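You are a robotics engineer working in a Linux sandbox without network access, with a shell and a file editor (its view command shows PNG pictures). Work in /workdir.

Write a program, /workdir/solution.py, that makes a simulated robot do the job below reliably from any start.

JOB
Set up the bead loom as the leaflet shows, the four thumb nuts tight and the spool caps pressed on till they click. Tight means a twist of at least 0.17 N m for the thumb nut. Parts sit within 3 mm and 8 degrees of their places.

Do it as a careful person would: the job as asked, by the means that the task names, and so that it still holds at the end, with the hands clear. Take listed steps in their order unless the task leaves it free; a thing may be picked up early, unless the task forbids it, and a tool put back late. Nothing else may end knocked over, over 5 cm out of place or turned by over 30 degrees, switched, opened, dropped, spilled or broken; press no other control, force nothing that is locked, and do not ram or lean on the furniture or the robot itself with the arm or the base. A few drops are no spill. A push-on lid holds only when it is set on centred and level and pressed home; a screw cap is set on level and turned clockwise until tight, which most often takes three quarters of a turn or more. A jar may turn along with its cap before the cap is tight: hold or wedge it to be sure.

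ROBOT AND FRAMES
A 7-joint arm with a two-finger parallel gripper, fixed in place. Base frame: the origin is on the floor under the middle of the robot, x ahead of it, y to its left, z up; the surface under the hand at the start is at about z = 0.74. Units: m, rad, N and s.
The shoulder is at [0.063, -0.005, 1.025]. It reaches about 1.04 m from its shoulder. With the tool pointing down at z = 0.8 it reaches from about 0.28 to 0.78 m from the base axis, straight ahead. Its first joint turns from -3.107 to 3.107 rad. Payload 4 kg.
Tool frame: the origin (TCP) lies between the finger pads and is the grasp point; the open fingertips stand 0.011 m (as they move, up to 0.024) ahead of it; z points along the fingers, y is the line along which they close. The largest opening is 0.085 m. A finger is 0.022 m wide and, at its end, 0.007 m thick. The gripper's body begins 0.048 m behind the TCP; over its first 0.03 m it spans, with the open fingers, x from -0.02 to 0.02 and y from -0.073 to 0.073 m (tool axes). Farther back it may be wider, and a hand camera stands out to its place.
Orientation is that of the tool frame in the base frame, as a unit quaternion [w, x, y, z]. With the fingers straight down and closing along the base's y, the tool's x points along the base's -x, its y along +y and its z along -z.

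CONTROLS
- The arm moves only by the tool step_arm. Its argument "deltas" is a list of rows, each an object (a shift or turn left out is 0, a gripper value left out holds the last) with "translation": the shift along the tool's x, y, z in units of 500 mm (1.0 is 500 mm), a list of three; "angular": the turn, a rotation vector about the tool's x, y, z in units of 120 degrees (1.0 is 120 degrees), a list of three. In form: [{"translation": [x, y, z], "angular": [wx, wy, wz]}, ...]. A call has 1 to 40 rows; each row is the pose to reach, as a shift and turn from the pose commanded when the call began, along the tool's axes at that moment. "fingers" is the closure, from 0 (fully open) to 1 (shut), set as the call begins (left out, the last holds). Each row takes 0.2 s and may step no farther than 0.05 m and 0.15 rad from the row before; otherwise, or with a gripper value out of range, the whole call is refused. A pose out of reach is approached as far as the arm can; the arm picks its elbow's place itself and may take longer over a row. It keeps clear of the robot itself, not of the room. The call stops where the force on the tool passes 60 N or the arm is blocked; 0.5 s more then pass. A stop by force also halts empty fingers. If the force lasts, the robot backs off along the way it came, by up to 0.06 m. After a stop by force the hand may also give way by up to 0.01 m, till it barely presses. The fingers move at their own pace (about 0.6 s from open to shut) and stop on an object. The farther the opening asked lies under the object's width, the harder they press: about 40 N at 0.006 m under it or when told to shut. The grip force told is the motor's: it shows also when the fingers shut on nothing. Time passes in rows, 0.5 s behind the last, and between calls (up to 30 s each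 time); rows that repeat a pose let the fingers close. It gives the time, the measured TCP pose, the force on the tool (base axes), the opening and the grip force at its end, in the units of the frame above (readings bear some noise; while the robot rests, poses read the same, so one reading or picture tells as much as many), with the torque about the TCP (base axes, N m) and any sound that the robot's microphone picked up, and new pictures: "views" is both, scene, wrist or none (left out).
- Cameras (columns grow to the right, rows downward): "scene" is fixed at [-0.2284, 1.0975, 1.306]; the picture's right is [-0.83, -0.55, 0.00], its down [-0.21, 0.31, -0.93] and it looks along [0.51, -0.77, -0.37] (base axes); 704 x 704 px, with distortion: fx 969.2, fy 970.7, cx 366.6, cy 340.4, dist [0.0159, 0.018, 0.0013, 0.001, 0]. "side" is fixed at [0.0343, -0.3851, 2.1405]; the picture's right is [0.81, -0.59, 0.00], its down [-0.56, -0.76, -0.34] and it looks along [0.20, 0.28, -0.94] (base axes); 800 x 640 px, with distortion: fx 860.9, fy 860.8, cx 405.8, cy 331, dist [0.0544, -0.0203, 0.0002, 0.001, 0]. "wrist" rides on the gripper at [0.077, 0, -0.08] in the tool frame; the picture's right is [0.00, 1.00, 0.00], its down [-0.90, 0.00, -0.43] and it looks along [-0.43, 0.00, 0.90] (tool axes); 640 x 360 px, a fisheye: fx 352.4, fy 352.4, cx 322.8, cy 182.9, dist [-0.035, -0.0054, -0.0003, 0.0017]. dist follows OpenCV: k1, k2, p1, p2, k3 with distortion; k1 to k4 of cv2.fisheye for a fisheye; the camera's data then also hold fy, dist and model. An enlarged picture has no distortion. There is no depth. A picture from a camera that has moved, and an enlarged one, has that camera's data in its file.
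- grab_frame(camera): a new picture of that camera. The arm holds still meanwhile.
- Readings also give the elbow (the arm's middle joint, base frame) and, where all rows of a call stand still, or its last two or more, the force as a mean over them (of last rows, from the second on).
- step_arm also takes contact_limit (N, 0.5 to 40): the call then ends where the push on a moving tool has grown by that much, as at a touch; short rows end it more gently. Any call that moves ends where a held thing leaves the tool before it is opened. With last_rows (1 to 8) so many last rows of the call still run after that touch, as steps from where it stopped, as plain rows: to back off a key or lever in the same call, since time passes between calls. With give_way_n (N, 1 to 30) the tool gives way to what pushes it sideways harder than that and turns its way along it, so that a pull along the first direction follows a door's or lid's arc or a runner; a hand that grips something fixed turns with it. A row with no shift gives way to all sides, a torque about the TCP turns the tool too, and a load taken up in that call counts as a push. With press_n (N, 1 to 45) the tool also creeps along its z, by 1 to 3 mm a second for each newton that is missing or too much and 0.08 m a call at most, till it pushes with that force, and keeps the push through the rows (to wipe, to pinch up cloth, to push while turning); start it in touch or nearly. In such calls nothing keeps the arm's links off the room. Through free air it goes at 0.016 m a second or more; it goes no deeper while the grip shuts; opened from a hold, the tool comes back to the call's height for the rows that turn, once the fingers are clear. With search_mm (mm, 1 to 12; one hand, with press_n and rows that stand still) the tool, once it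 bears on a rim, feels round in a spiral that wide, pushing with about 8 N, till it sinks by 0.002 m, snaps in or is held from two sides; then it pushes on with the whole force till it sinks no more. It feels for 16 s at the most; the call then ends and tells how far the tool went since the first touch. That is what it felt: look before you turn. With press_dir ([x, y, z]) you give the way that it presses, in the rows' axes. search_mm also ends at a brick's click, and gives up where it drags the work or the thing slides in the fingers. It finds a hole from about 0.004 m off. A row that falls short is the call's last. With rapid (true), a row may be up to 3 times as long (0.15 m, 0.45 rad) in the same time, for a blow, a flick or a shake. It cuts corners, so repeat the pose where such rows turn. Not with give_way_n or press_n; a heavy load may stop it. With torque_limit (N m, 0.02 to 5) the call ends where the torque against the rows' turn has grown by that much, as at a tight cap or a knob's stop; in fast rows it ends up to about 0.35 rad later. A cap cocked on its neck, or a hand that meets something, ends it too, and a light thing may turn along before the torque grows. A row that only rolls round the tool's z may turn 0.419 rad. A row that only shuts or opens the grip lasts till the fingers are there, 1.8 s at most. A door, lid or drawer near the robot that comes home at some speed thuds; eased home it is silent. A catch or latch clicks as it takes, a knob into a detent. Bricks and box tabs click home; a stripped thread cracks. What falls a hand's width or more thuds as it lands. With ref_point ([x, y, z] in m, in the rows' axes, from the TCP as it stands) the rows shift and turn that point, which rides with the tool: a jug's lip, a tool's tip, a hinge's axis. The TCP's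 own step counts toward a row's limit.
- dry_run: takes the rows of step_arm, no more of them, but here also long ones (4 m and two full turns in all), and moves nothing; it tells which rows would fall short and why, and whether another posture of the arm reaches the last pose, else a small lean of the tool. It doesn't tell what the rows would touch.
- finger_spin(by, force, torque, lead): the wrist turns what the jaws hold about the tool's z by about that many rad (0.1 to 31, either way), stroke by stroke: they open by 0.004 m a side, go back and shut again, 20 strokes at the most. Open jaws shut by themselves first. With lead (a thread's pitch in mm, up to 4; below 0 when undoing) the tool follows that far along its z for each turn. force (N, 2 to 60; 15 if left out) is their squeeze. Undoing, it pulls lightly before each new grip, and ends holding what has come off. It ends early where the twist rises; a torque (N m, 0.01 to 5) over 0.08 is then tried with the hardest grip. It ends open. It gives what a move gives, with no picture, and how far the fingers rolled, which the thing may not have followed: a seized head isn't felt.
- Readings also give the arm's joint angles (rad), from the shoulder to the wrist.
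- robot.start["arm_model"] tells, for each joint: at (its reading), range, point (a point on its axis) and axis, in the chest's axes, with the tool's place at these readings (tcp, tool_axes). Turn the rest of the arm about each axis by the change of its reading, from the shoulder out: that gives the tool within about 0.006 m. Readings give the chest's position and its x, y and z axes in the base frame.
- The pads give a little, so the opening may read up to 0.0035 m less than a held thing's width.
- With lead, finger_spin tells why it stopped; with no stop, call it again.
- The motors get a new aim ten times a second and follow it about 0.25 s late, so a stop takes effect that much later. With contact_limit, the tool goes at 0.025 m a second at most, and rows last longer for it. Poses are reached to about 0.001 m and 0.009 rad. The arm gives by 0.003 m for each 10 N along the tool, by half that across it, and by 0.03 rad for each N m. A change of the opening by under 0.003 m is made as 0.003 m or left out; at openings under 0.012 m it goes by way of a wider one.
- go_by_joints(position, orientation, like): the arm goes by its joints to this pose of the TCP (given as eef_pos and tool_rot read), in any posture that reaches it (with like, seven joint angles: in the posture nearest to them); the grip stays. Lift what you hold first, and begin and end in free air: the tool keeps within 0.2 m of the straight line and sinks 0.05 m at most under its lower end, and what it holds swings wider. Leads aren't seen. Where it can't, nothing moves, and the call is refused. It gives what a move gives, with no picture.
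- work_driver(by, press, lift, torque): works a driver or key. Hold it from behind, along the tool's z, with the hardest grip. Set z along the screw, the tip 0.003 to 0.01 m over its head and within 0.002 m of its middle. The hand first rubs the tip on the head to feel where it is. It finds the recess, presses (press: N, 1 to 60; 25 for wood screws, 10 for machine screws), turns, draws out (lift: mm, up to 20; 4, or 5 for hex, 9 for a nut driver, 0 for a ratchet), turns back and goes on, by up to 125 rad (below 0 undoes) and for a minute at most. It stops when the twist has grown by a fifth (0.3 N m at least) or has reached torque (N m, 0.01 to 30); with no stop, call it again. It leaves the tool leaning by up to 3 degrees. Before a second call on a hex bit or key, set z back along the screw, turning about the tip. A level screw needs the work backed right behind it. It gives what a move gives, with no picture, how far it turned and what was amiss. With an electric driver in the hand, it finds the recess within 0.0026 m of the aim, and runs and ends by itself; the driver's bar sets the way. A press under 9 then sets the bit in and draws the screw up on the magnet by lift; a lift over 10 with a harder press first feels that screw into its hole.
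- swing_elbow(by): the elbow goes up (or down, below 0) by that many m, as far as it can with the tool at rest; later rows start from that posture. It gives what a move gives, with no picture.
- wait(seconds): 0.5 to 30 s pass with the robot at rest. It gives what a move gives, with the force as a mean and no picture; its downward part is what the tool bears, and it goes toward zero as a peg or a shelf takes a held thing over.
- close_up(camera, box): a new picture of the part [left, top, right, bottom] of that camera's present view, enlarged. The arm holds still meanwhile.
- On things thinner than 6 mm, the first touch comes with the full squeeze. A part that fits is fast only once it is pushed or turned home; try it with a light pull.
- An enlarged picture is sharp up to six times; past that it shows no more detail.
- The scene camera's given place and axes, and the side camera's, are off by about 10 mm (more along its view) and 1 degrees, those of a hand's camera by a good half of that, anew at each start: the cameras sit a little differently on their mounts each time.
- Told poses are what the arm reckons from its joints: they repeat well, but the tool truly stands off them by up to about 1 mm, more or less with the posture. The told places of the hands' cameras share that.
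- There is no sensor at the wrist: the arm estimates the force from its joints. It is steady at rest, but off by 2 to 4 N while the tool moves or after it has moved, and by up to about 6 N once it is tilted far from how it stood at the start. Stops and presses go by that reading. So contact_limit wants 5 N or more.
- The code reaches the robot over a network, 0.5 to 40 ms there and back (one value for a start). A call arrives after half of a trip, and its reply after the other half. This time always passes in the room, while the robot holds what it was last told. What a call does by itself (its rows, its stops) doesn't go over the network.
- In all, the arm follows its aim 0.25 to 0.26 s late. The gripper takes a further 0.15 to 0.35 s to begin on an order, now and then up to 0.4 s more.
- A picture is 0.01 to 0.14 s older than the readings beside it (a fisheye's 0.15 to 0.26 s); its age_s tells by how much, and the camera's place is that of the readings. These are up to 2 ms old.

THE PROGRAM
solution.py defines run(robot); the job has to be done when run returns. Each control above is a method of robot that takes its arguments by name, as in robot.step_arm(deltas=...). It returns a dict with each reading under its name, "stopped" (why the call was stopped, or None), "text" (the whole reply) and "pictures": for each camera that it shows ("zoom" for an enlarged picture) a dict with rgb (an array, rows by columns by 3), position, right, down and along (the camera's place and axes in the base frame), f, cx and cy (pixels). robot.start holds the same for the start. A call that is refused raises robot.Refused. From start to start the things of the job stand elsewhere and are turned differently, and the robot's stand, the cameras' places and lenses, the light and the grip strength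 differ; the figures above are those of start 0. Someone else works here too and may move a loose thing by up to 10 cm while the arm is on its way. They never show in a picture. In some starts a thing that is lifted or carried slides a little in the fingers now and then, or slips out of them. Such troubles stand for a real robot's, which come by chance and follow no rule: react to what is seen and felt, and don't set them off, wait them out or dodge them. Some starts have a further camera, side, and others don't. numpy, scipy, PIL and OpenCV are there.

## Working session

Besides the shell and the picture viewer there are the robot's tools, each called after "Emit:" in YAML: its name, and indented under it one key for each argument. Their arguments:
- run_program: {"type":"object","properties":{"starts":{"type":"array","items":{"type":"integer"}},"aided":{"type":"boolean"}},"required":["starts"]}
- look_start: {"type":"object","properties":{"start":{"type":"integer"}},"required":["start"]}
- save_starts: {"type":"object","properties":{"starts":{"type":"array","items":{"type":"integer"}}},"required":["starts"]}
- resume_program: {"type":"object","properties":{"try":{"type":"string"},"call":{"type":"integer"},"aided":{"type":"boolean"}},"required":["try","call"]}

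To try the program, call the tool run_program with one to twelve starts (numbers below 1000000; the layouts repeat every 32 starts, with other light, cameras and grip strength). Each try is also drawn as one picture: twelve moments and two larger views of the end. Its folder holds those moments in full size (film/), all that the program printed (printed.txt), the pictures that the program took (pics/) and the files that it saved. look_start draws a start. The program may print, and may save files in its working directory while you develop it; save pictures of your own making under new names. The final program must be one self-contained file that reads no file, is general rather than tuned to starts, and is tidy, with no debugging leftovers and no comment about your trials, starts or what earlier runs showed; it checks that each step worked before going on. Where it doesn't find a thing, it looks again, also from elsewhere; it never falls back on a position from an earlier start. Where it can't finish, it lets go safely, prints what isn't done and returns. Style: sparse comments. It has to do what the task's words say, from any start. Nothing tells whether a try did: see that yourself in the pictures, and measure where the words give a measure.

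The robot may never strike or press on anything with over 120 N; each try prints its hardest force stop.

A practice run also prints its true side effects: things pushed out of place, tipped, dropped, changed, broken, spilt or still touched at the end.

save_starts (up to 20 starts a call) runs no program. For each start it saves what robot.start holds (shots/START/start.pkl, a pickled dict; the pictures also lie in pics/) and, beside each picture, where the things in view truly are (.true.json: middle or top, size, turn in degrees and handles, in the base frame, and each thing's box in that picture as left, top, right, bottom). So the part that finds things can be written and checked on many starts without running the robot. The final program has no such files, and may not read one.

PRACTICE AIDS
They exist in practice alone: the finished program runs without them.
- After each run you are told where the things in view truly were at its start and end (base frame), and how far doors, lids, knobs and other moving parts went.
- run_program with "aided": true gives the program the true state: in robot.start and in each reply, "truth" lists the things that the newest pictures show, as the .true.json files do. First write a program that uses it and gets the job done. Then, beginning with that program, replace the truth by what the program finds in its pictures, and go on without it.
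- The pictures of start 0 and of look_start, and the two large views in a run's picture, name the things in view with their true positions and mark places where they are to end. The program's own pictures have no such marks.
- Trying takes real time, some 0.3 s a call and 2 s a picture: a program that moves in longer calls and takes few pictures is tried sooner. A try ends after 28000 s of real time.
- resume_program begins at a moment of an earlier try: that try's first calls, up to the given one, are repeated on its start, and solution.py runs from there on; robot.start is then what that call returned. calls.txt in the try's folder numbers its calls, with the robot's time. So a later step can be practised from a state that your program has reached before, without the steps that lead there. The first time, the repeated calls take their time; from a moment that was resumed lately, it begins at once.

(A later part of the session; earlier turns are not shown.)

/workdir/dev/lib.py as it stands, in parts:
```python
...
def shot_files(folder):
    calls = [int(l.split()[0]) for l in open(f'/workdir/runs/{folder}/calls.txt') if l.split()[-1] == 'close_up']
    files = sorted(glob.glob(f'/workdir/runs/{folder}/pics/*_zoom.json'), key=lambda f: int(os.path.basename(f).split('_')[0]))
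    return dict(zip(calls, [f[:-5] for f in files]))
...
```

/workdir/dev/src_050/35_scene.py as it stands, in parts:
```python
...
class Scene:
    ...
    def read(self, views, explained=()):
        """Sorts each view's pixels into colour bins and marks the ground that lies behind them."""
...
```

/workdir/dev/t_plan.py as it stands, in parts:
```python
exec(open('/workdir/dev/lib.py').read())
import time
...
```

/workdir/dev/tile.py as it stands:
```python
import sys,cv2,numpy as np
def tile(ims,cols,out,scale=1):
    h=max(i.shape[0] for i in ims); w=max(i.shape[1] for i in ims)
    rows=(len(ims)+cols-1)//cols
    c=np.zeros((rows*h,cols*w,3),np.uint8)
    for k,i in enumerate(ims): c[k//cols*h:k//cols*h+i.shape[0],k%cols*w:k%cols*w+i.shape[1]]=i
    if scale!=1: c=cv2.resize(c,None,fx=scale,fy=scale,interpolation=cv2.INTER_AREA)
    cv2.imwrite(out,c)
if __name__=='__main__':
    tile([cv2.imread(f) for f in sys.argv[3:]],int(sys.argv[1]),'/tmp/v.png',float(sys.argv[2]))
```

Emit:
run_program:
  starts: [165,166,167,168,169,170,171,172]

```text
start 165: the program ran to its end; ended at 2443 s after 1767 calls; force stops 0; side effects: none; picture: runs/050_start165/film.png
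truly, at the start (base frame, m): loom bed middle [0.584, 0.144, 0.791], turned 87.0 degrees; loom cheek middle [0.693, 0.524, 0.779], turned -113.0 degrees; loom cheek middle [0.751, 0.272, 0.77], turned -41.0 degrees; loom cheek middle [0.613, 0.534, 0.779], turned 7.0 degrees; loom cheek middle [0.709, 0.418, 0.779], turned 139.0 degrees; warp roller middle [0.618, 0.44, 0.76], turned -179.0 degrees; spring bridge middle [0.749, -0.234, 0.757], turned -81.0 degrees; black thread spool middle [0.706, -0.283, 0.765], turned -117.0 degrees; teal seed bead tin middle [0.49, 0.372, 0.76], turned -48.0 degrees; warp roller middle [0.564, 0.439, 0.76], turned -179.0 degrees; spring bridge middle [0.661, -0.185, 0.757], turned -180.0 degrees; white thread spool middle [0.537, -0.089, 0.765], turned 153.0 degrees; red seed bead tin middle [0.458, 0.442, 0.756], turned -62.0 degrees; thumb nut middle [0.602, -0.048, 0.748], turned -58.0 degrees; thumb nut middle [0.654, -0.065, 0.751], turned -19.0 degrees; thumb nut middle [0.604, -0.212, 0.757], turned 90.0 degrees
truly, at the end (base frame, m): loom bed middle [0.582, 0.146, 0.791], turned 87.0 degrees; loom cheek middle [0.626, 0.019, 0.789], turned -93.0 degrees; loom cheek middle [0.639, 0.268, 0.789], turned 86.0 degrees; loom cheek middle [0.538, 0.273, 0.789], turned 87.0 degrees; loom cheek middle [0.526, 0.024, 0.789], turned -92.0 degrees; warp roller middle [0.589, 0.282, 0.807], turned 87.0 degrees; spring bridge middle [0.588, 0.261, 0.827], turned -93.0 degrees; black thread spool middle [0.538, 0.113, 0.78], turned -53.0 degrees; teal seed bead tin middle [0.616, 0.109, 0.77], turned -45.0 degrees; warp roller middle [0.575, 0.01, 0.807], turned 87.0 degrees; spring bridge middle [0.576, 0.031, 0.827], turned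 -93.0 degrees; white thread spool middle [0.542, 0.183, 0.78], turned -157.0 degrees; red seed bead tin middle [0.621, 0.18, 0.77], turned -13.0 degrees; thumb nut middle [0.626, 0.029, 0.839], turned -74.0 degrees; thumb nut middle [0.638, 0.258, 0.839], turned 159.0 degrees; thumb nut middle [0.527, 0.034, 0.839], turned 96.0 degrees
Looking again: the cheek slipped out of the fingers.
Looking again: the thumb nut slipped out of the fingers.
The loom is set up.

start 166: the program ran to its end; ended at 1898 s after 1381 calls; force stops 0; side effects: none; picture: runs/050_start166/film.png
truly, at the start (base frame, m): loom bed middle [0.51, -0.061, 0.791], turned -30.0 degrees; loom cheek middle [0.385, 0.347, 0.779], turned -20.0 degrees; loom cheek middle [0.622, 0.293, 0.779], turned 89.0 degrees; loom cheek middle [0.368, 0.228, 0.779], turned -101.0 degrees; loom cheek middle [0.593, 0.203, 0.779], turned -63.0 degrees; warp roller middle [0.536, 0.238, 0.76], turned 10.0 degrees; spring bridge middle [0.647, -0.358, 0.757], turned 55.0 degrees; black thread spool middle [0.576, -0.472, 0.765], turned 94.0 degrees; teal seed bead tin middle [0.342, 0.168, 0.756], turned 90.0 degrees; warp roller middle [0.449, 0.252, 0.76], turned 179.0 degrees; spring bridge middle [0.561, -0.385, 0.757], turned -180.0 degrees; white thread spool middle [0.455, -0.521, 0.753], turned 0.0 degrees; red seed bead tin middle [0.391, 0.299, 0.76], turned 89.0 degrees; thumb nut middle [0.484, -0.284, 0.757], turned 172.0 degrees; thumb nut middle [0.504, -0.357, 0.757], turned 90.0 degrees; thumb nut middle [0.504, -0.412, 0.757], turned 90.0 degrees
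truly, at the end (base frame, m): loom bed middle [0.512, -0.059, 0.791], turned -31.0 degrees; loom cheek middle [0.645, -0.08, 0.789], turned -31.0 degrees; loom cheek middle [0.594, -0.166, 0.789], turned -31.0 degrees; loom cheek middle [0.379, -0.039, 0.789], turned 150.0 degrees; loom cheek middle [0.43, 0.048, 0.789], turned 149.0 degrees; warp roller middle [0.63, -0.128, 0.807], turned -31.0 degrees; spring bridge middle [0.611, -0.118, 0.827], turned 149.0 degrees; black thread spool middle [0.502, -0.005, 0.78], turned 143.0 degrees; teal seed bead tin middle [0.463, -0.071, 0.77], turned 170.0 degrees; warp roller middle [0.395, 0.011, 0.807], turned 149.0 degrees; spring bridge middle [0.413, 0.0, 0.827], turned -31.0 degrees; white thread spool middle [0.565, -0.041, 0.78], turned 165.0 degrees; red seed bead tin middle [0.525, -0.108, 0.77], turned 37.0 degrees; thumb nut middle [0.636, -0.075, 0.839], turned -179.0 degrees; thumb nut middle [0.585, -0.161, 0.839], turned 100.0 degrees; thumb nut middle [0.438, 0.043, 0.839], turned 125.0 degrees
The loom is set up.

start 167: the program ran to its end; ended at 3067 s after 2155 calls; force stops 0; side effects: spool cap on the floor; picture: runs/050_start167/film.png
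truly, at the start (base frame, m): loom bed middle [0.508, 0.076, 0.791], turned 41.0 degrees; loom cheek middle [0.572, 0.45, 0.779], turned 16.0 degrees; loom cheek middle [0.728, 0.451, 0.77], turned 13.0 degrees; loom cheek middle [0.557, 0.345, 0.779], turned 90.0 degrees; loom cheek middle [0.68, 0.291, 0.748], turned -90.0 degrees; warp roller middle [0.497, 0.39, 0.76], turned -180.0 degrees; spring bridge middle [0.639, -0.263, 0.757], turned 33.0 degrees; black thread spool middle [0.316, -0.24, 0.753], turned -84.0 degrees; teal seed bead tin middle [0.357, 0.379, 0.76], turned -160.0 degrees; warp roller middle [0.443, 0.39, 0.76], turned -180.0 degrees; spring bridge middle [0.561, -0.235, 0.757], turned -180.0 degrees; white thread spool middle [0.393, -0.15, 0.765], turned 114.0 degrees; red seed bead tin middle [0.391, 0.477, 0.76], turned -81.0 degrees; thumb nut middle [0.483, -0.159, 0.757], turned 139.0 degrees; thumb nut middle [0.504, -0.207, 0.757], turned 90.0 degrees; thumb nut middle [0.544, -0.134, 0.757], turned 5.0 degrees
truly, at the end (base frame, m): loom bed middle [0.506, 0.076, 0.791], turned 41.0 degrees; loom cheek middle [0.633, 0.121, 0.789], turned 41.0 degrees; loom cheek middle [0.379, 0.032, 0.789], turned -139.0 degrees; loom cheek middle [0.567, 0.196, 0.789], turned 41.0 degrees; loom cheek middle [0.444, -0.044, 0.789], turned -139.0 degrees; warp roller middle [0.609, 0.167, 0.807], turned 41.0 degrees; spring bridge middle [0.419, 0.0, 0.827], turned 41.0 degrees; black thread spool middle [0.451, 0.084, 0.78], turned -61.0 degrees; teal seed bead tin middle [0.356, 0.379, 0.76], turned -160.0 degrees; warp roller middle [0.403, -0.014, 0.807], turned 41.0 degrees; spring bridge middle [0.593, 0.152, 0.827], turned -139.0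 degrees; white thread spool middle [0.506, 0.131, 0.78], turned 153.0 degrees; red seed bead tin middle [0.39, 0.477, 0.76], turned -81.0 degrees; thumb nut middle [0.452, -0.037, 0.839], turned 144.0 degrees; thumb nut middle [0.56, 0.189, 0.839], turned 113.0 degrees; thumb nut middle [0.387, 0.038, 0.839], turned 11.0 degrees
Looking again: the black spool slipped out of the fingers.
Looking again: the spool cap slipped out of the fingers.
Looking again: no spool cap is in sight.
Looking again: no spool cap is in sight.
Looking again: no spool cap is in sight.
Looking again: no spool cap is in sight.
Looking again: no spool cap is in sight.
Looking again: no spool cap is in sight.
Looking again: no spool cap is in sight.
Looking again: no spool cap is in sight.
Looking again: no spool cap is in sight.
Looking again: no spool cap is in sight.
Looking again: no spool cap is in sight.
Not done: 1 x spool cap, 1 x teal tin, 1 x red tin.

start 168: the program ran to its end; ended at 2650 s after 1902 calls; force stops 0; side effects: none; picture: runs/050_start168/film.png
truly, at the start (base frame, m): loom bed middle [0.482, -0.006, 0.791], turned -91.0 degrees; loom cheek middle [0.504, 0.375, 0.779], turned -60.0 degrees; loom cheek middle [0.677, 0.325, 0.77], turned 85.0 degrees; loom cheek middle [0.366, 0.166, 0.753], turned -142.0 degrees; loom cheek middle [0.718, 0.226, 0.77], turned -129.0 degrees; warp roller middle [0.453, 0.304, 0.76], turned -179.0 degrees; spring bridge middle [0.584, -0.348, 0.757], turned 15.0 degrees; black thread spool middle [0.377, -0.345, 0.765], turned 17.0 degrees; teal seed bead tin middle [0.295, 0.221, 0.756], turned -66.0 degrees; warp roller middle [0.399, 0.304, 0.76], turned -179.0 degrees; spring bridge middle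 [0.513, -0.371, 0.757], turned -178.0 degrees; white thread spool middle [0.379, -0.198, 0.753], turned -176.0 degrees; red seed bead tin middle [0.32, 0.366, 0.76], turned -165.0 degrees; thumb nut middle [0.442, -0.233, 0.757], turned 45.0 degrees; thumb nut middle [0.454, -0.308, 0.757], turned 90.0 degrees; thumb nut middle [0.427, -0.359, 0.757], turned -90.0 degrees
truly, at the end (base frame, m): loom bed middle [0.483, -0.004, 0.791], turned -91.0 degrees; loom cheek middle [0.435, 0.122, 0.789], turned 89.0 degrees; loom cheek middle [0.535, 0.12, 0.789], turned 88.0 degrees; loom cheek middle [0.531, -0.13, 0.789], turned -91.0 degrees; loom cheek middle [0.43, -0.128, 0.789], turned -91.0 degrees; warp roller middle [0.487, 0.133, 0.807], turned 89.0 degrees; spring bridge middle [0.486, 0.111, 0.827], turned 89.0 degrees; black thread spool middle [0.526, 0.031, 0.78], turned 114.0 degrees; teal seed bead tin middle [0.448, 0.033, 0.77], turned 154.0 degrees; warp roller middle [0.48, -0.14, 0.807], turned 89.0 degrees; spring bridge middle [0.482, -0.119, 0.827], turned -91.0 degrees; white thread spool middle [0.525, -0.041, 0.78], turned 17.0 degrees; red seed bead tin middle [0.447, -0.039, 0.77], turned 97.0 degrees; thumb nut middle [0.531, -0.12, 0.839], turned 62.0 degrees; thumb nut middle [0.535, 0.11, 0.839], turned 128.0 degrees; thumb nut middle [0.431, -0.118, 0.839], turned -55.0 degrees
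Looking again: the cheek slipped out of the fingers.
Looking again: the roller slipped out of the fingers.
Looking again: the roller slipped out of the fingers.
Looking again: the thumb nut slipped out of the fingers.
Looking again: the thumb nut slipped out of the fingers.
Looking again: the black spool slipped out of the fingers.
Looking again: the spool cap slipped out of the fingers.
The loom is set up.

start 169: the program ran to its end; ended at 1806 s after 1332 calls; force stops 0; side effects: none; picture: runs/050_start169/film.png
truly, at the start (base frame, m): loom bed middle [0.508, 0.088, 0.791], turned 102.0 degrees; loom cheek middle [0.519, 0.502, 0.77], turned 6.0 degrees; loom cheek middle [0.583, 0.444, 0.779], turned -138.0 degrees; loom cheek middle [0.451, 0.477, 0.779], turned -176.0 degrees; loom cheek middle [0.632, 0.375, 0.779], turned 34.0 degrees; warp roller middle [0.497, 0.39, 0.76], turned -180.0 degrees; spring bridge middle [0.636, -0.301, 0.757], turned -50.0 degrees; black thread spool middle [0.361, -0.321, 0.765], turned 163.0 degrees; teal seed bead tin middle [0.366, 0.389, 0.76], turned -103.0 degrees; warp roller middle [0.443, 0.39, 0.76], turned -180.0 degrees; spring bridge middle [0.561, -0.235, 0.757], turned -180.0 degrees; white thread spool middle [0.318, -0.16, 0.753], turned -90.0 degrees; red seed bead tin middle [0.336, 0.28, 0.755], turned 129.0 degrees; thumb nut middle [0.498, -0.25, 0.757], turned 97.0 degrees; thumb nut middle [0.547, -0.138, 0.757], turned 9.0 degrees; thumb nut middle [0.458, -0.196, 0.757], turned 4.0 degrees
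truly, at the end (base frame, m): loom bed middle [0.504, 0.09, 0.791], turned 102.0 degrees; loom cheek middle [0.481, -0.043, 0.789], turned -78.0 degrees; loom cheek middle [0.527, 0.222, 0.789], turned 102.0 degrees; loom cheek middle [0.429, 0.201, 0.789], turned 102.0 degrees; loom cheek middle [0.579, -0.023, 0.789], turned -78.0 degrees; warp roller middle [0.531, -0.044, 0.807], turned 102.0 degrees; spring bridge middle [0.529, -0.023, 0.827], turned -79.0 degrees; black thread spool middle [0.471, 0.045, 0.78], turned -177.0 degrees; teal seed bead tin middle [0.547, 0.061, 0.77], turned 164.0 degrees; warp roller middle [0.477, 0.224, 0.807], turned 102.0 degrees; spring bridge middle [0.48, 0.201, 0.827], turned -78.0 degrees; white thread spool middle [0.456, 0.116, 0.78], turned -44.0 degrees; red seed bead tin middle [0.533, 0.132, 0.77], turned -16.0 degrees; thumb nut middle [0.432, 0.192, 0.839], turned 139.0 degrees; thumb nut middle [0.48, -0.033, 0.839], turned 2.0 degrees; thumb nut middle [0.577, -0.013, 0.839], turned 11.0 degrees
The loom is set up.

start 170: the program ran to its end; ended at 2014 s after 1460 calls; force stops 0; side effects: none; picture: runs/050_start170/film.png
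truly, at the start (base frame, m): loom bed middle [0.54, -0.02, 0.791], turned -90.0 degrees; loom cheek middle [0.594, 0.359, 0.779], turned -121.0 degrees; loom cheek middle [0.647, 0.118, 0.77], turned 105.0 degrees; loom cheek middle [0.557, 0.245, 0.779], turned 90.0 degrees; loom cheek middle [0.692, 0.269, 0.748], turned -144.0 degrees; warp roller middle [0.497, 0.29, 0.76], turned -180.0 degrees; spring bridge middle [0.615, -0.335, 0.757], turned -180.0 degrees; black thread spool middle [0.45, -0.355, 0.765], turned -120.0 degrees; teal seed bead tin middle [0.34, 0.177, 0.756], turned -168.0 degrees; warp roller middle [0.443, 0.29, 0.76], turned -180.0 degrees; spring bridge middle [0.561, -0.335, 0.757], turned -180.0 degrees; white thread spool middle [0.638, -0.436, 0.765], turned 148.0 degrees; red seed bead tin middle [0.351, 0.38, 0.76], turned -31.0 degrees; thumb nut middle [0.504, -0.252, 0.757], turned 90.0 degrees; thumb nut middle [0.488, -0.297, 0.757], turned -60.0 degrees; thumb nut middle [0.512, -0.352, 0.757], turned -25.0 degrees
truly, at the end (base frame, m): loom bed middle [0.54, -0.018, 0.791], turned -90.0 degrees; loom cheek middle [0.591, -0.142, 0.789], turned -90.0 degrees; loom cheek middle [0.49, 0.107, 0.789], turned 90.0 degrees; loom cheek middle [0.491, -0.143, 0.789], turned -90.0 degrees; loom cheek middle [0.591, 0.107, 0.789], turned 90.0 degrees; warp roller middle [0.542, -0.154, 0.807], turned 90.0 degrees; spring bridge middle [0.541, -0.133, 0.827], turned -90.0 degrees; black thread spool middle [0.582, 0.018, 0.78], turned -107.0 degrees; teal seed bead tin middle [0.505, 0.019, 0.77], turned -164.0 degrees; warp roller middle [0.54, 0.119, 0.807], turned -90.0 degrees; spring bridge middle [0.541, 0.097, 0.827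], turned -90.0 degrees; white thread spool middle [0.583, -0.054, 0.78], turned -153.0 degrees; red seed bead tin middle [0.505, -0.053, 0.77], turned -126.0 degrees; thumb nut middle [0.491, -0.133, 0.839], turned 91.0 degrees; thumb nut middle [0.591, -0.132, 0.839], turned -36.0 degrees; thumb nut middle [0.59, 0.098, 0.839], turned 13.0 degrees
Looking again: the roller is not clear to see in the fingers.
The loom is set up.

start 171: the program ran to its end; ended at 1855 s after 1363 calls; force stops 0; side effects: none; picture: runs/050_start171/film.png
truly, at the start (base frame, m): loom bed middle [0.57, 0.028, 0.791], turned -91.0 degrees; loom cheek middle [0.553, 0.399, 0.779], turned 8.0 degrees; loom cheek middle [0.613, 0.375, 0.779], turned 88.0 degrees; loom cheek middle [0.638, 0.454, 0.77], turned -172.0 degrees; loom cheek middle [0.692, 0.292, 0.77], turned 98.0 degrees; warp roller middle [0.494, 0.334, 0.76], turned 178.0 degrees; spring bridge middle [0.616, -0.279, 0.757], turned -177.0 degrees; black thread spool middle [0.621, -0.377, 0.765], turned 111.0 degrees; teal seed bead tin middle [0.34, 0.303, 0.758], turned -34.0 degrees; warp roller middle [0.44, 0.336, 0.76], turned 178.0 degrees; spring bridge middle [0.562, -0.282, 0.757], turned -177.0 degrees; white thread spool middle [0.391, -0.159, 0.753], turned 1.0 degrees; red seed bead tin middle [0.335, 0.413, 0.756], turned 110.0 degrees; thumb nut middle [0.462, -0.28, 0.757], turned 104.0 degrees; thumb nut middle [0.509, -0.248, 0.757], turned -56.0 degrees; thumb nut middle [0.507, -0.312, 0.757], turned 93.0 degrees
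truly, at the end (base frame, m): loom bed middle [0.569, 0.029, 0.791], turned -92.0 degrees; loom cheek middle [0.523, 0.155, 0.789], turned 89.0 degrees; loom cheek middle [0.623, 0.153, 0.789], turned 88.0 degrees; loom cheek middle [0.616, -0.097, 0.789], turned -91.0 degrees; loom cheek middle [0.516, -0.095, 0.789], turned -92.0 degrees; warp roller middle [0.573, 0.166, 0.807], turned 88.0 degrees; spring bridge middle [0.573, 0.144, 0.827], turned -92.0 degrees; black thread spool middle [0.613, 0.064, 0.78], turned -177.0 degrees; teal seed bead tin middle [0.535, 0.066, 0.77], turned -168.0 degrees; warp roller middle [0.567, -0.108, 0.807], turned 89.0 degrees; spring bridge middle [0.567, -0.087, 0.827], turned -92.0 degrees; white thread spool middle [0.611, -0.008, 0.78], turned 92.0 degrees; red seed bead tin middle [0.533, -0.007, 0.77], turned -117.0 degrees; thumb nut middle [0.616, -0.088, 0.839], turned 112.0 degrees; thumb nut middle [0.516, -0.085, 0.839], turned -53.0 degrees; thumb nut middle [0.522, 0.145, 0.839], turned 132.0 degrees
The loom is set up.

start 172: the program ran to its end; ended at 2110 s after 1595 calls; force stops 0; side effects: none; picture: runs/050_start172/film.png
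truly, at the start (base frame, m): loom bed middle [0.503, 0.008, 0.791], turned 174.0 degrees; loom cheek middle [0.557, 0.425, 0.779], turned 100.0 degrees; loom cheek middle [0.749, 0.369, 0.77], turned -22.0 degrees; loom cheek middle [0.39, 0.2, 0.748], turned 23.0 degrees; loom cheek middle [0.645, 0.249, 0.779], turned 94.0 degrees; warp roller middle [0.498, 0.368, 0.76], turned 174.0 degrees; spring bridge middle [0.639, -0.348, 0.757], turned -29.0 degrees; black thread spool middle [0.314, -0.373, 0.753], turned 92.0 degrees; teal seed bead tin middle [0.36, 0.369, 0.76], turned 76.0 degrees; warp roller middle [0.443, 0.34, 0.76], turned -180.0 degrees; spring bridge middle [0.561, -0.285, 0.757], turned -180.0 degrees; white thread spool middle [0.322, -0.224, 0.753], turned -93.0 degrees; red seed bead tin middle [0.377, 0.437, 0.76], turned -173.0 degrees; thumb nut middle [0.471, -0.194, 0.757], turned 111.0 degrees; thumb nut middle [0.552, -0.188, 0.757], turned 28.0 degrees; thumb nut middle [0.511, -0.279, 0.757], turned 171.0 degrees
truly, at the end (base frame, m): loom bed middle [0.499, 0.01, 0.791], turned 174.0 degrees; loom cheek middle [0.619, -0.053, 0.789], turned -6.0 degrees; loom cheek middle [0.38, 0.072, 0.789], turned 174.0 degrees; loom cheek middle [0.369, -0.027, 0.789], turned 174.0 degrees; loom cheek middle [0.629, 0.046, 0.789], turned -6.0 degrees; warp roller middle [0.636, -0.004, 0.807], turned 174.0 degrees; spring bridge middle [0.614, -0.002, 0.827], turned 174.0 degrees; black thread spool middle [0.53, -0.036, 0.78], turned 64.0 degrees; teal seed bead tin middle [0.539, 0.042, 0.77], turned 30.0 degrees; warp roller middle [0.362, 0.024, 0.807], turned 174.0 degrees; spring bridge middle [0.384, 0.022, 0.827], turned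 -6.0 degrees; white thread spool middle [0.459, -0.029, 0.78], turned 74.0 degrees; red seed bead tin middle [0.468, 0.049, 0.77], turned 148.0 degrees; thumb nut middle [0.39, 0.071, 0.839], turned 144.0 degrees; thumb nut middle [0.619, 0.048, 0.839], turned 44.0 degrees; thumb nut middle [0.608, -0.052, 0.839], turned -170.0 degrees
The loom is set up.
```

```bash
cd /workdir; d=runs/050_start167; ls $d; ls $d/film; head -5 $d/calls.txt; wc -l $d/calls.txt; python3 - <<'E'
L=[l.split() for l in open('/workdir/runs/050_start167/calls.txt') if l[0].isdigit()]
# surveys begin where many close_up pairs follow
pairs=[i for i in range(1,len(L)) if L[i][-1]=='close_up' and L[i-1][-1]=='close_up']
starts=[p for k,p in enumerate(pairs) if k==0 or p-pairs[k-1]>8]
print([(L[p][0],L[p][1]) for p in starts])
E
```

```text
calls.txt
film
film.png
pics
printed.txt
solution.py
00_0s.png
01_62s.png
02_147s.png
03_305s.png
04_473s.png
05_726s.png
06_992s.png
07_1222s.png
08_1503s.png
09_2073s.png
10_2565s.png
11_3067s.png
1 1.2 s step_arm
2 2.1 s step_arm
3 15.4 s go_by_joints
4 16.6 s step_arm
5 16.6 s close_up
2155 runs/050_start167/calls.txt
[('6', '16.6'), ('75', '116.5'), ('105', '158.9'), ('154', '241.5'), ('222', '357.3'), ('254', '407.7'), ('284', '450.2'), ('314', '490.9'), ('343', '528.8'), ('374', '571.4'), ('566', '831.9'), ('763', '1087.5'), ('951', '1327.1'), ('1156', '1601.8'), ('1226', '1706.1'), ('1257', '1745.4'), ('1287', '1784.9'), ('1350', '1874.3'), ('1784', '2514.2')]
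```

View /workdir/runs/050_start167/film.png

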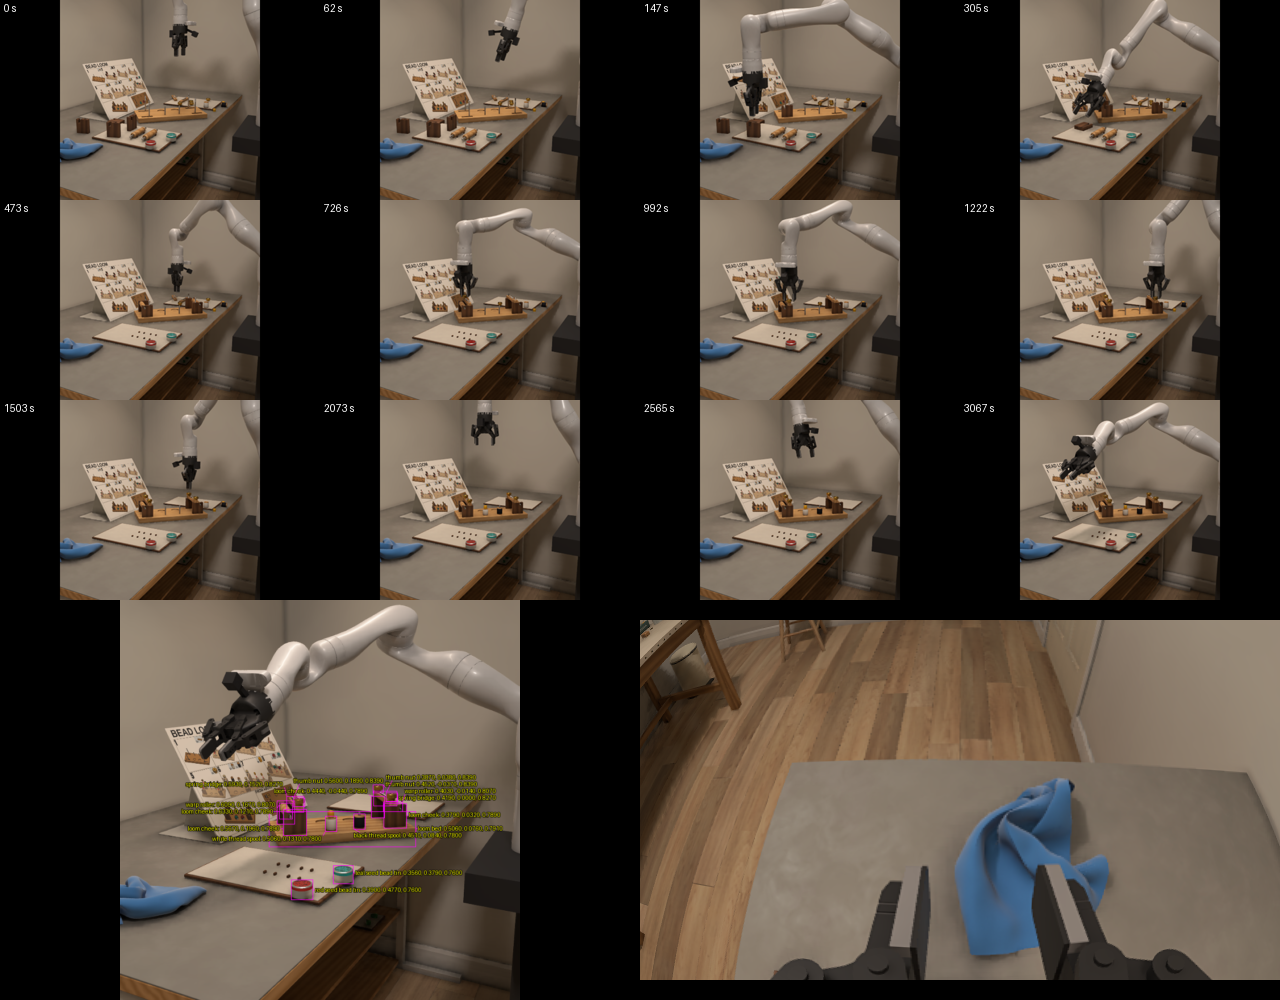

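```bash
cd /workdir; cat > /tmp/c.py <<'E'
import sys
exec(open('/workdir/dev/lib.py').read())
folder='050_start167'
L=[l.split() for l in open(f'/workdir/runs/{folder}/calls.txt') if l[0].isdigit()]
S=shot_files(folder)
for l in L[1280:1352]:
    n=int(l[0]); extra=''
    if n in S:
        j=json.load(open(S[n]+'.json')); extra=f"{np.round(j['position'],3)} {np.round(j['along'],2)} f{j['f']:.0f}"
    print(l[0],l[1],l[-1][:5],extra,end=' | ' if not extra else '\n')
ims=[]
for n in [c for c in S if 1290<c<1350][-12:]:
    im=cv2.resize(cv2.imread(S[n]+'.png'),(320,320)); cv2.putText(im,str(n),(5,20),0,.7,(0,255,0),2); ims.append(im)
cv2.imwrite('/tmp/slip167.png',np.vstack([np.hstack(ims[k:k+4]) for k in (0,4,8)]))
E
python3 /tmp/c.py
```

```text
1281 1776.4 step_  | 1282 1777.3 step_  | 1283 1783.5 step_  | 1284 1783.5 close [0.586 0.13  0.962] [-0.42 -0.12 -0.9 ] f402
1285 1784.8 step_  | 1286 1784.9 close [0.572 0.177 0.962] [-0.41 -0.13 -0.9 ] f353
1287 1784.9 close [0.572 0.177 0.962] [-0.41 -0.13 -0.9 ] f2012
1288 1786.5 step_  | 1289 1789.0 step_  | 1290 1790.1 step_  | 1291 1791.2 step_  | 1292 1792.4 step_  | 1293 1793.5 step_  | 1294 1795.6 step_  | 1295 1796.7 step_  | 1296 1796.7 close [0.558 0.189 0.905] [-0.3  -0.32 -0.9 ] f1995
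1297 1798.0 step_  | 1298 1799.4 step_  | 1299 1801.4 step_  | 1300 1801.4 close [0.594 0.086 0.957] [-0.44 -0.04 -0.9 ] f1247
1301 1803.8 step_  | 1302 1803.8 close [0.514 0.216 0.965] [-0.14 -0.45 -0.88] f1304
1303 1807.1 step_  | 1304 1809.6 step_  | 1305 1810.7 step_  | 1306 1811.8 step_  | 1307 1812.9 step_  | 1308 1814.1 step_  | 1309 1814.8 step_  | 1310 1815.5 step_  | 1311 1816.2 step_  | 1312 1816.9 step_  | 1313 1817.6 step_  | 1314 1818.3 step_  | 1315 1819.0 step_  | 1316 1819.8 step_  | 1317 1820.5 step_  | 1318 1821.6 step_  | 1319 1823.1 step_  | 1320 1824.5 step_  | 1321 1824.5 close [0.572 0.085 0.971] [-0.44  0.03 -0.9 ] f1529
1322 1826.5 step_  | 1323 1826.5 close [0.532 0.198 0.972] [-0.31 -0.33 -0.89] f1230
1324 1831.6 step_  | 1325 1832.7 step_  | 1326 1832.7 close [ 0.418 -0.35   0.906] [-0.48  0.2  -0.85] f1407
1327 1835.4 step_  | 1328 1835.4 close [ 0.379 -0.244  0.906] [-0.44 -0.17 -0.88] f1127
1329 1841.2 step_  | 1330 1843.5 step_  | 1331 1843.5 close [ 0.242 -0.315  0.883] [ 0.58 -0.01 -0.81] f2085
1332 1844.3 step_  | 1333 1847.3 step_  | 1334 1848.8 step_  | 1335 1849.9 step_  | 1336 1851.0 step_  | 1337 1851.0 close [ 0.24  -0.314  0.859] [ 0.59  0.   -0.81] f2061
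1338 1853.1 swing  | 1339 1854.0 step_  | 1340 1855.1 step_  | 1341 1856.6 step_  | 1342 1858.5 step_  | 1343 1863.4 step_  | 1344 1867.5 step_  | 1345 1869.5 step_  | 1346 1870.2 step_  | 1347 1873.2 go_by  | 1348 1874.3 step_  | 1349 1874.3 close [0.218 0.46  1.18 ] [ 0.38 -0.2  -0.9 ] f595
1350 1874.3 close [0.218 0.46  1.18 ] [ 0.38 -0.2  -0.9 ] f594
1351 1876.8 step_  | 1352 1876.8 close [0.367 0.376 1.18 ] [ 0.28 -0.32 -0.9 ] f595Traceback (most recent call last):
  File "/tmp/c.py", line 14, in <module>
    cv2.imwrite('/tmp/slip167.png',np.vstack([np.hstack(ims[k:k+4]) for k in (0,4,8)]))
                                   ~~~~~~~~~^^^^^^^^^^^^^^^^^^^^^^^^^^^^^^^^^^^^^^^^^^
    return _nx.concatenate(arrs, 0, dtype=dtype, casting=casting)
           ~~~~~~~~~~~~~~~^^^^^^^^^^^^^^^^^^^^^^^^^^^^^^^^^^^^^^^
ValueError: all the input array dimensions except for the concatenation axis must match exactly, but along dimension 1, the array at index 0 has size 1280 and the array at index 2 has size 640
```

```bash
cd /workdir; python3 - <<'E'
exec(open('/workdir/dev/lib.py').read())
S=shot_files('050_start167'); ims=[]
for n in (1326,1328,1331,1337):
    im=cv2.resize(cv2.imread(S[n]+'.png'),(400,400)); cv2.putText(im,str(n),(5,20),0,.7,(0,255,0),2); ims.append(im)
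cv2.imwrite('/tmp/slip167.png',np.hstack(ims))
E
```

```text
(no output)
```

View /tmp/slip167.png

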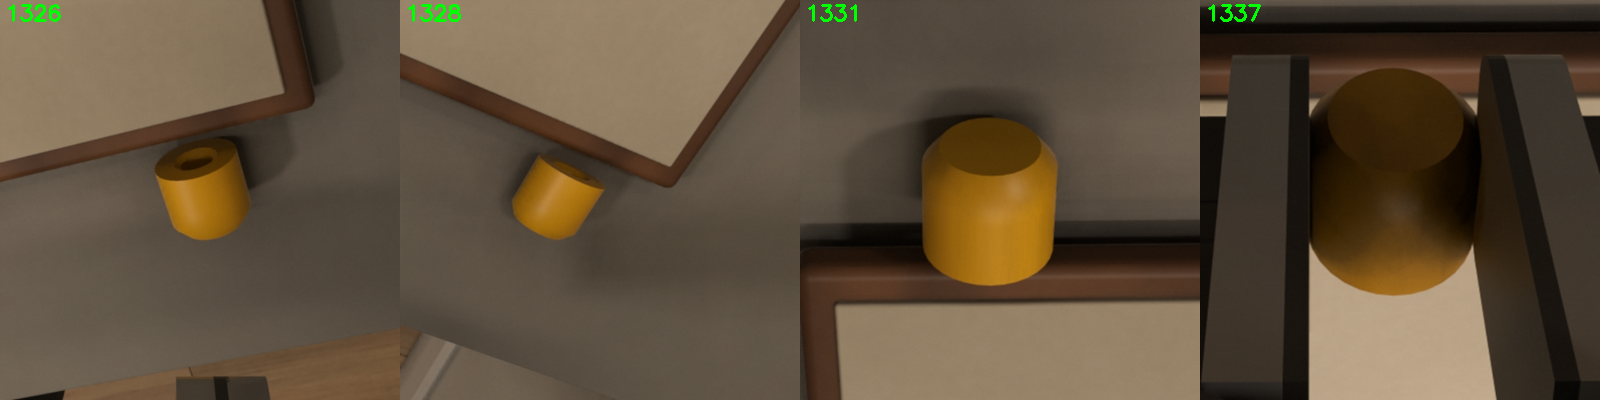

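```bash
cd /workdir; cat > dev/ends.py <<'E'
import sys,glob,cv2,numpy as np
ims=[]
for d in sys.argv[2:]:
    im=cv2.imread(f'/workdir/runs/{d}/film/'+sorted(__import__('os').listdir(f'/workdir/runs/{d}/film'))[-1])
    f=cv2.imread(f'/workdir/runs/{d}/film.png')
    w=f[620:980,640:1280].copy(); cv2.putText(w,d,(5,350),0,.8,(0,255,0),2); ims.append(w)
while len(ims)%2: ims.append(0*ims[0])
cv2.imwrite(sys.argv[1],np.vstack([np.hstack(ims[k:k+2]) for k in range(0,len(ims),2)]))
E
python3 dev/ends.py /tmp/ends050.png 050_start16{5,6,8,9} 050_start17{0,1,2}; python3 -c "
import cv2;print(cv2.imread('/workdir/runs/050_start165/film/'+sorted(__import__('os').listdir('/workdir/runs/050_start165/film'))[-1]).shape)"
```

```text
(400, 640, 3)
```

```bash
cd /workdir && ls -la solution.py dev/final_050.py && cmp solution.py dev/final_050.py && echo same && ls runs | tail -20 && ls -la /tmp/ends050.png
```

```text
-rw-r--r-- 1 agent agent 128647 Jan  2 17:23 dev/final_050.py
-rw-r--r-- 1 agent agent 128647 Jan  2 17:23 solution.py
same
048_start142
048_start148
048_start155
048_start159
049_start160
049_start161
049_start162
049_start163
049_start164
049_start187
049_start188
049_start191
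050_start165
050_start166
050_start167
050_start168
050_start169
050_start170
050_start171
050_start172
-rw-r--r-- 1 agent agent 2278902 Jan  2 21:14 /tmp/ends050.png
```

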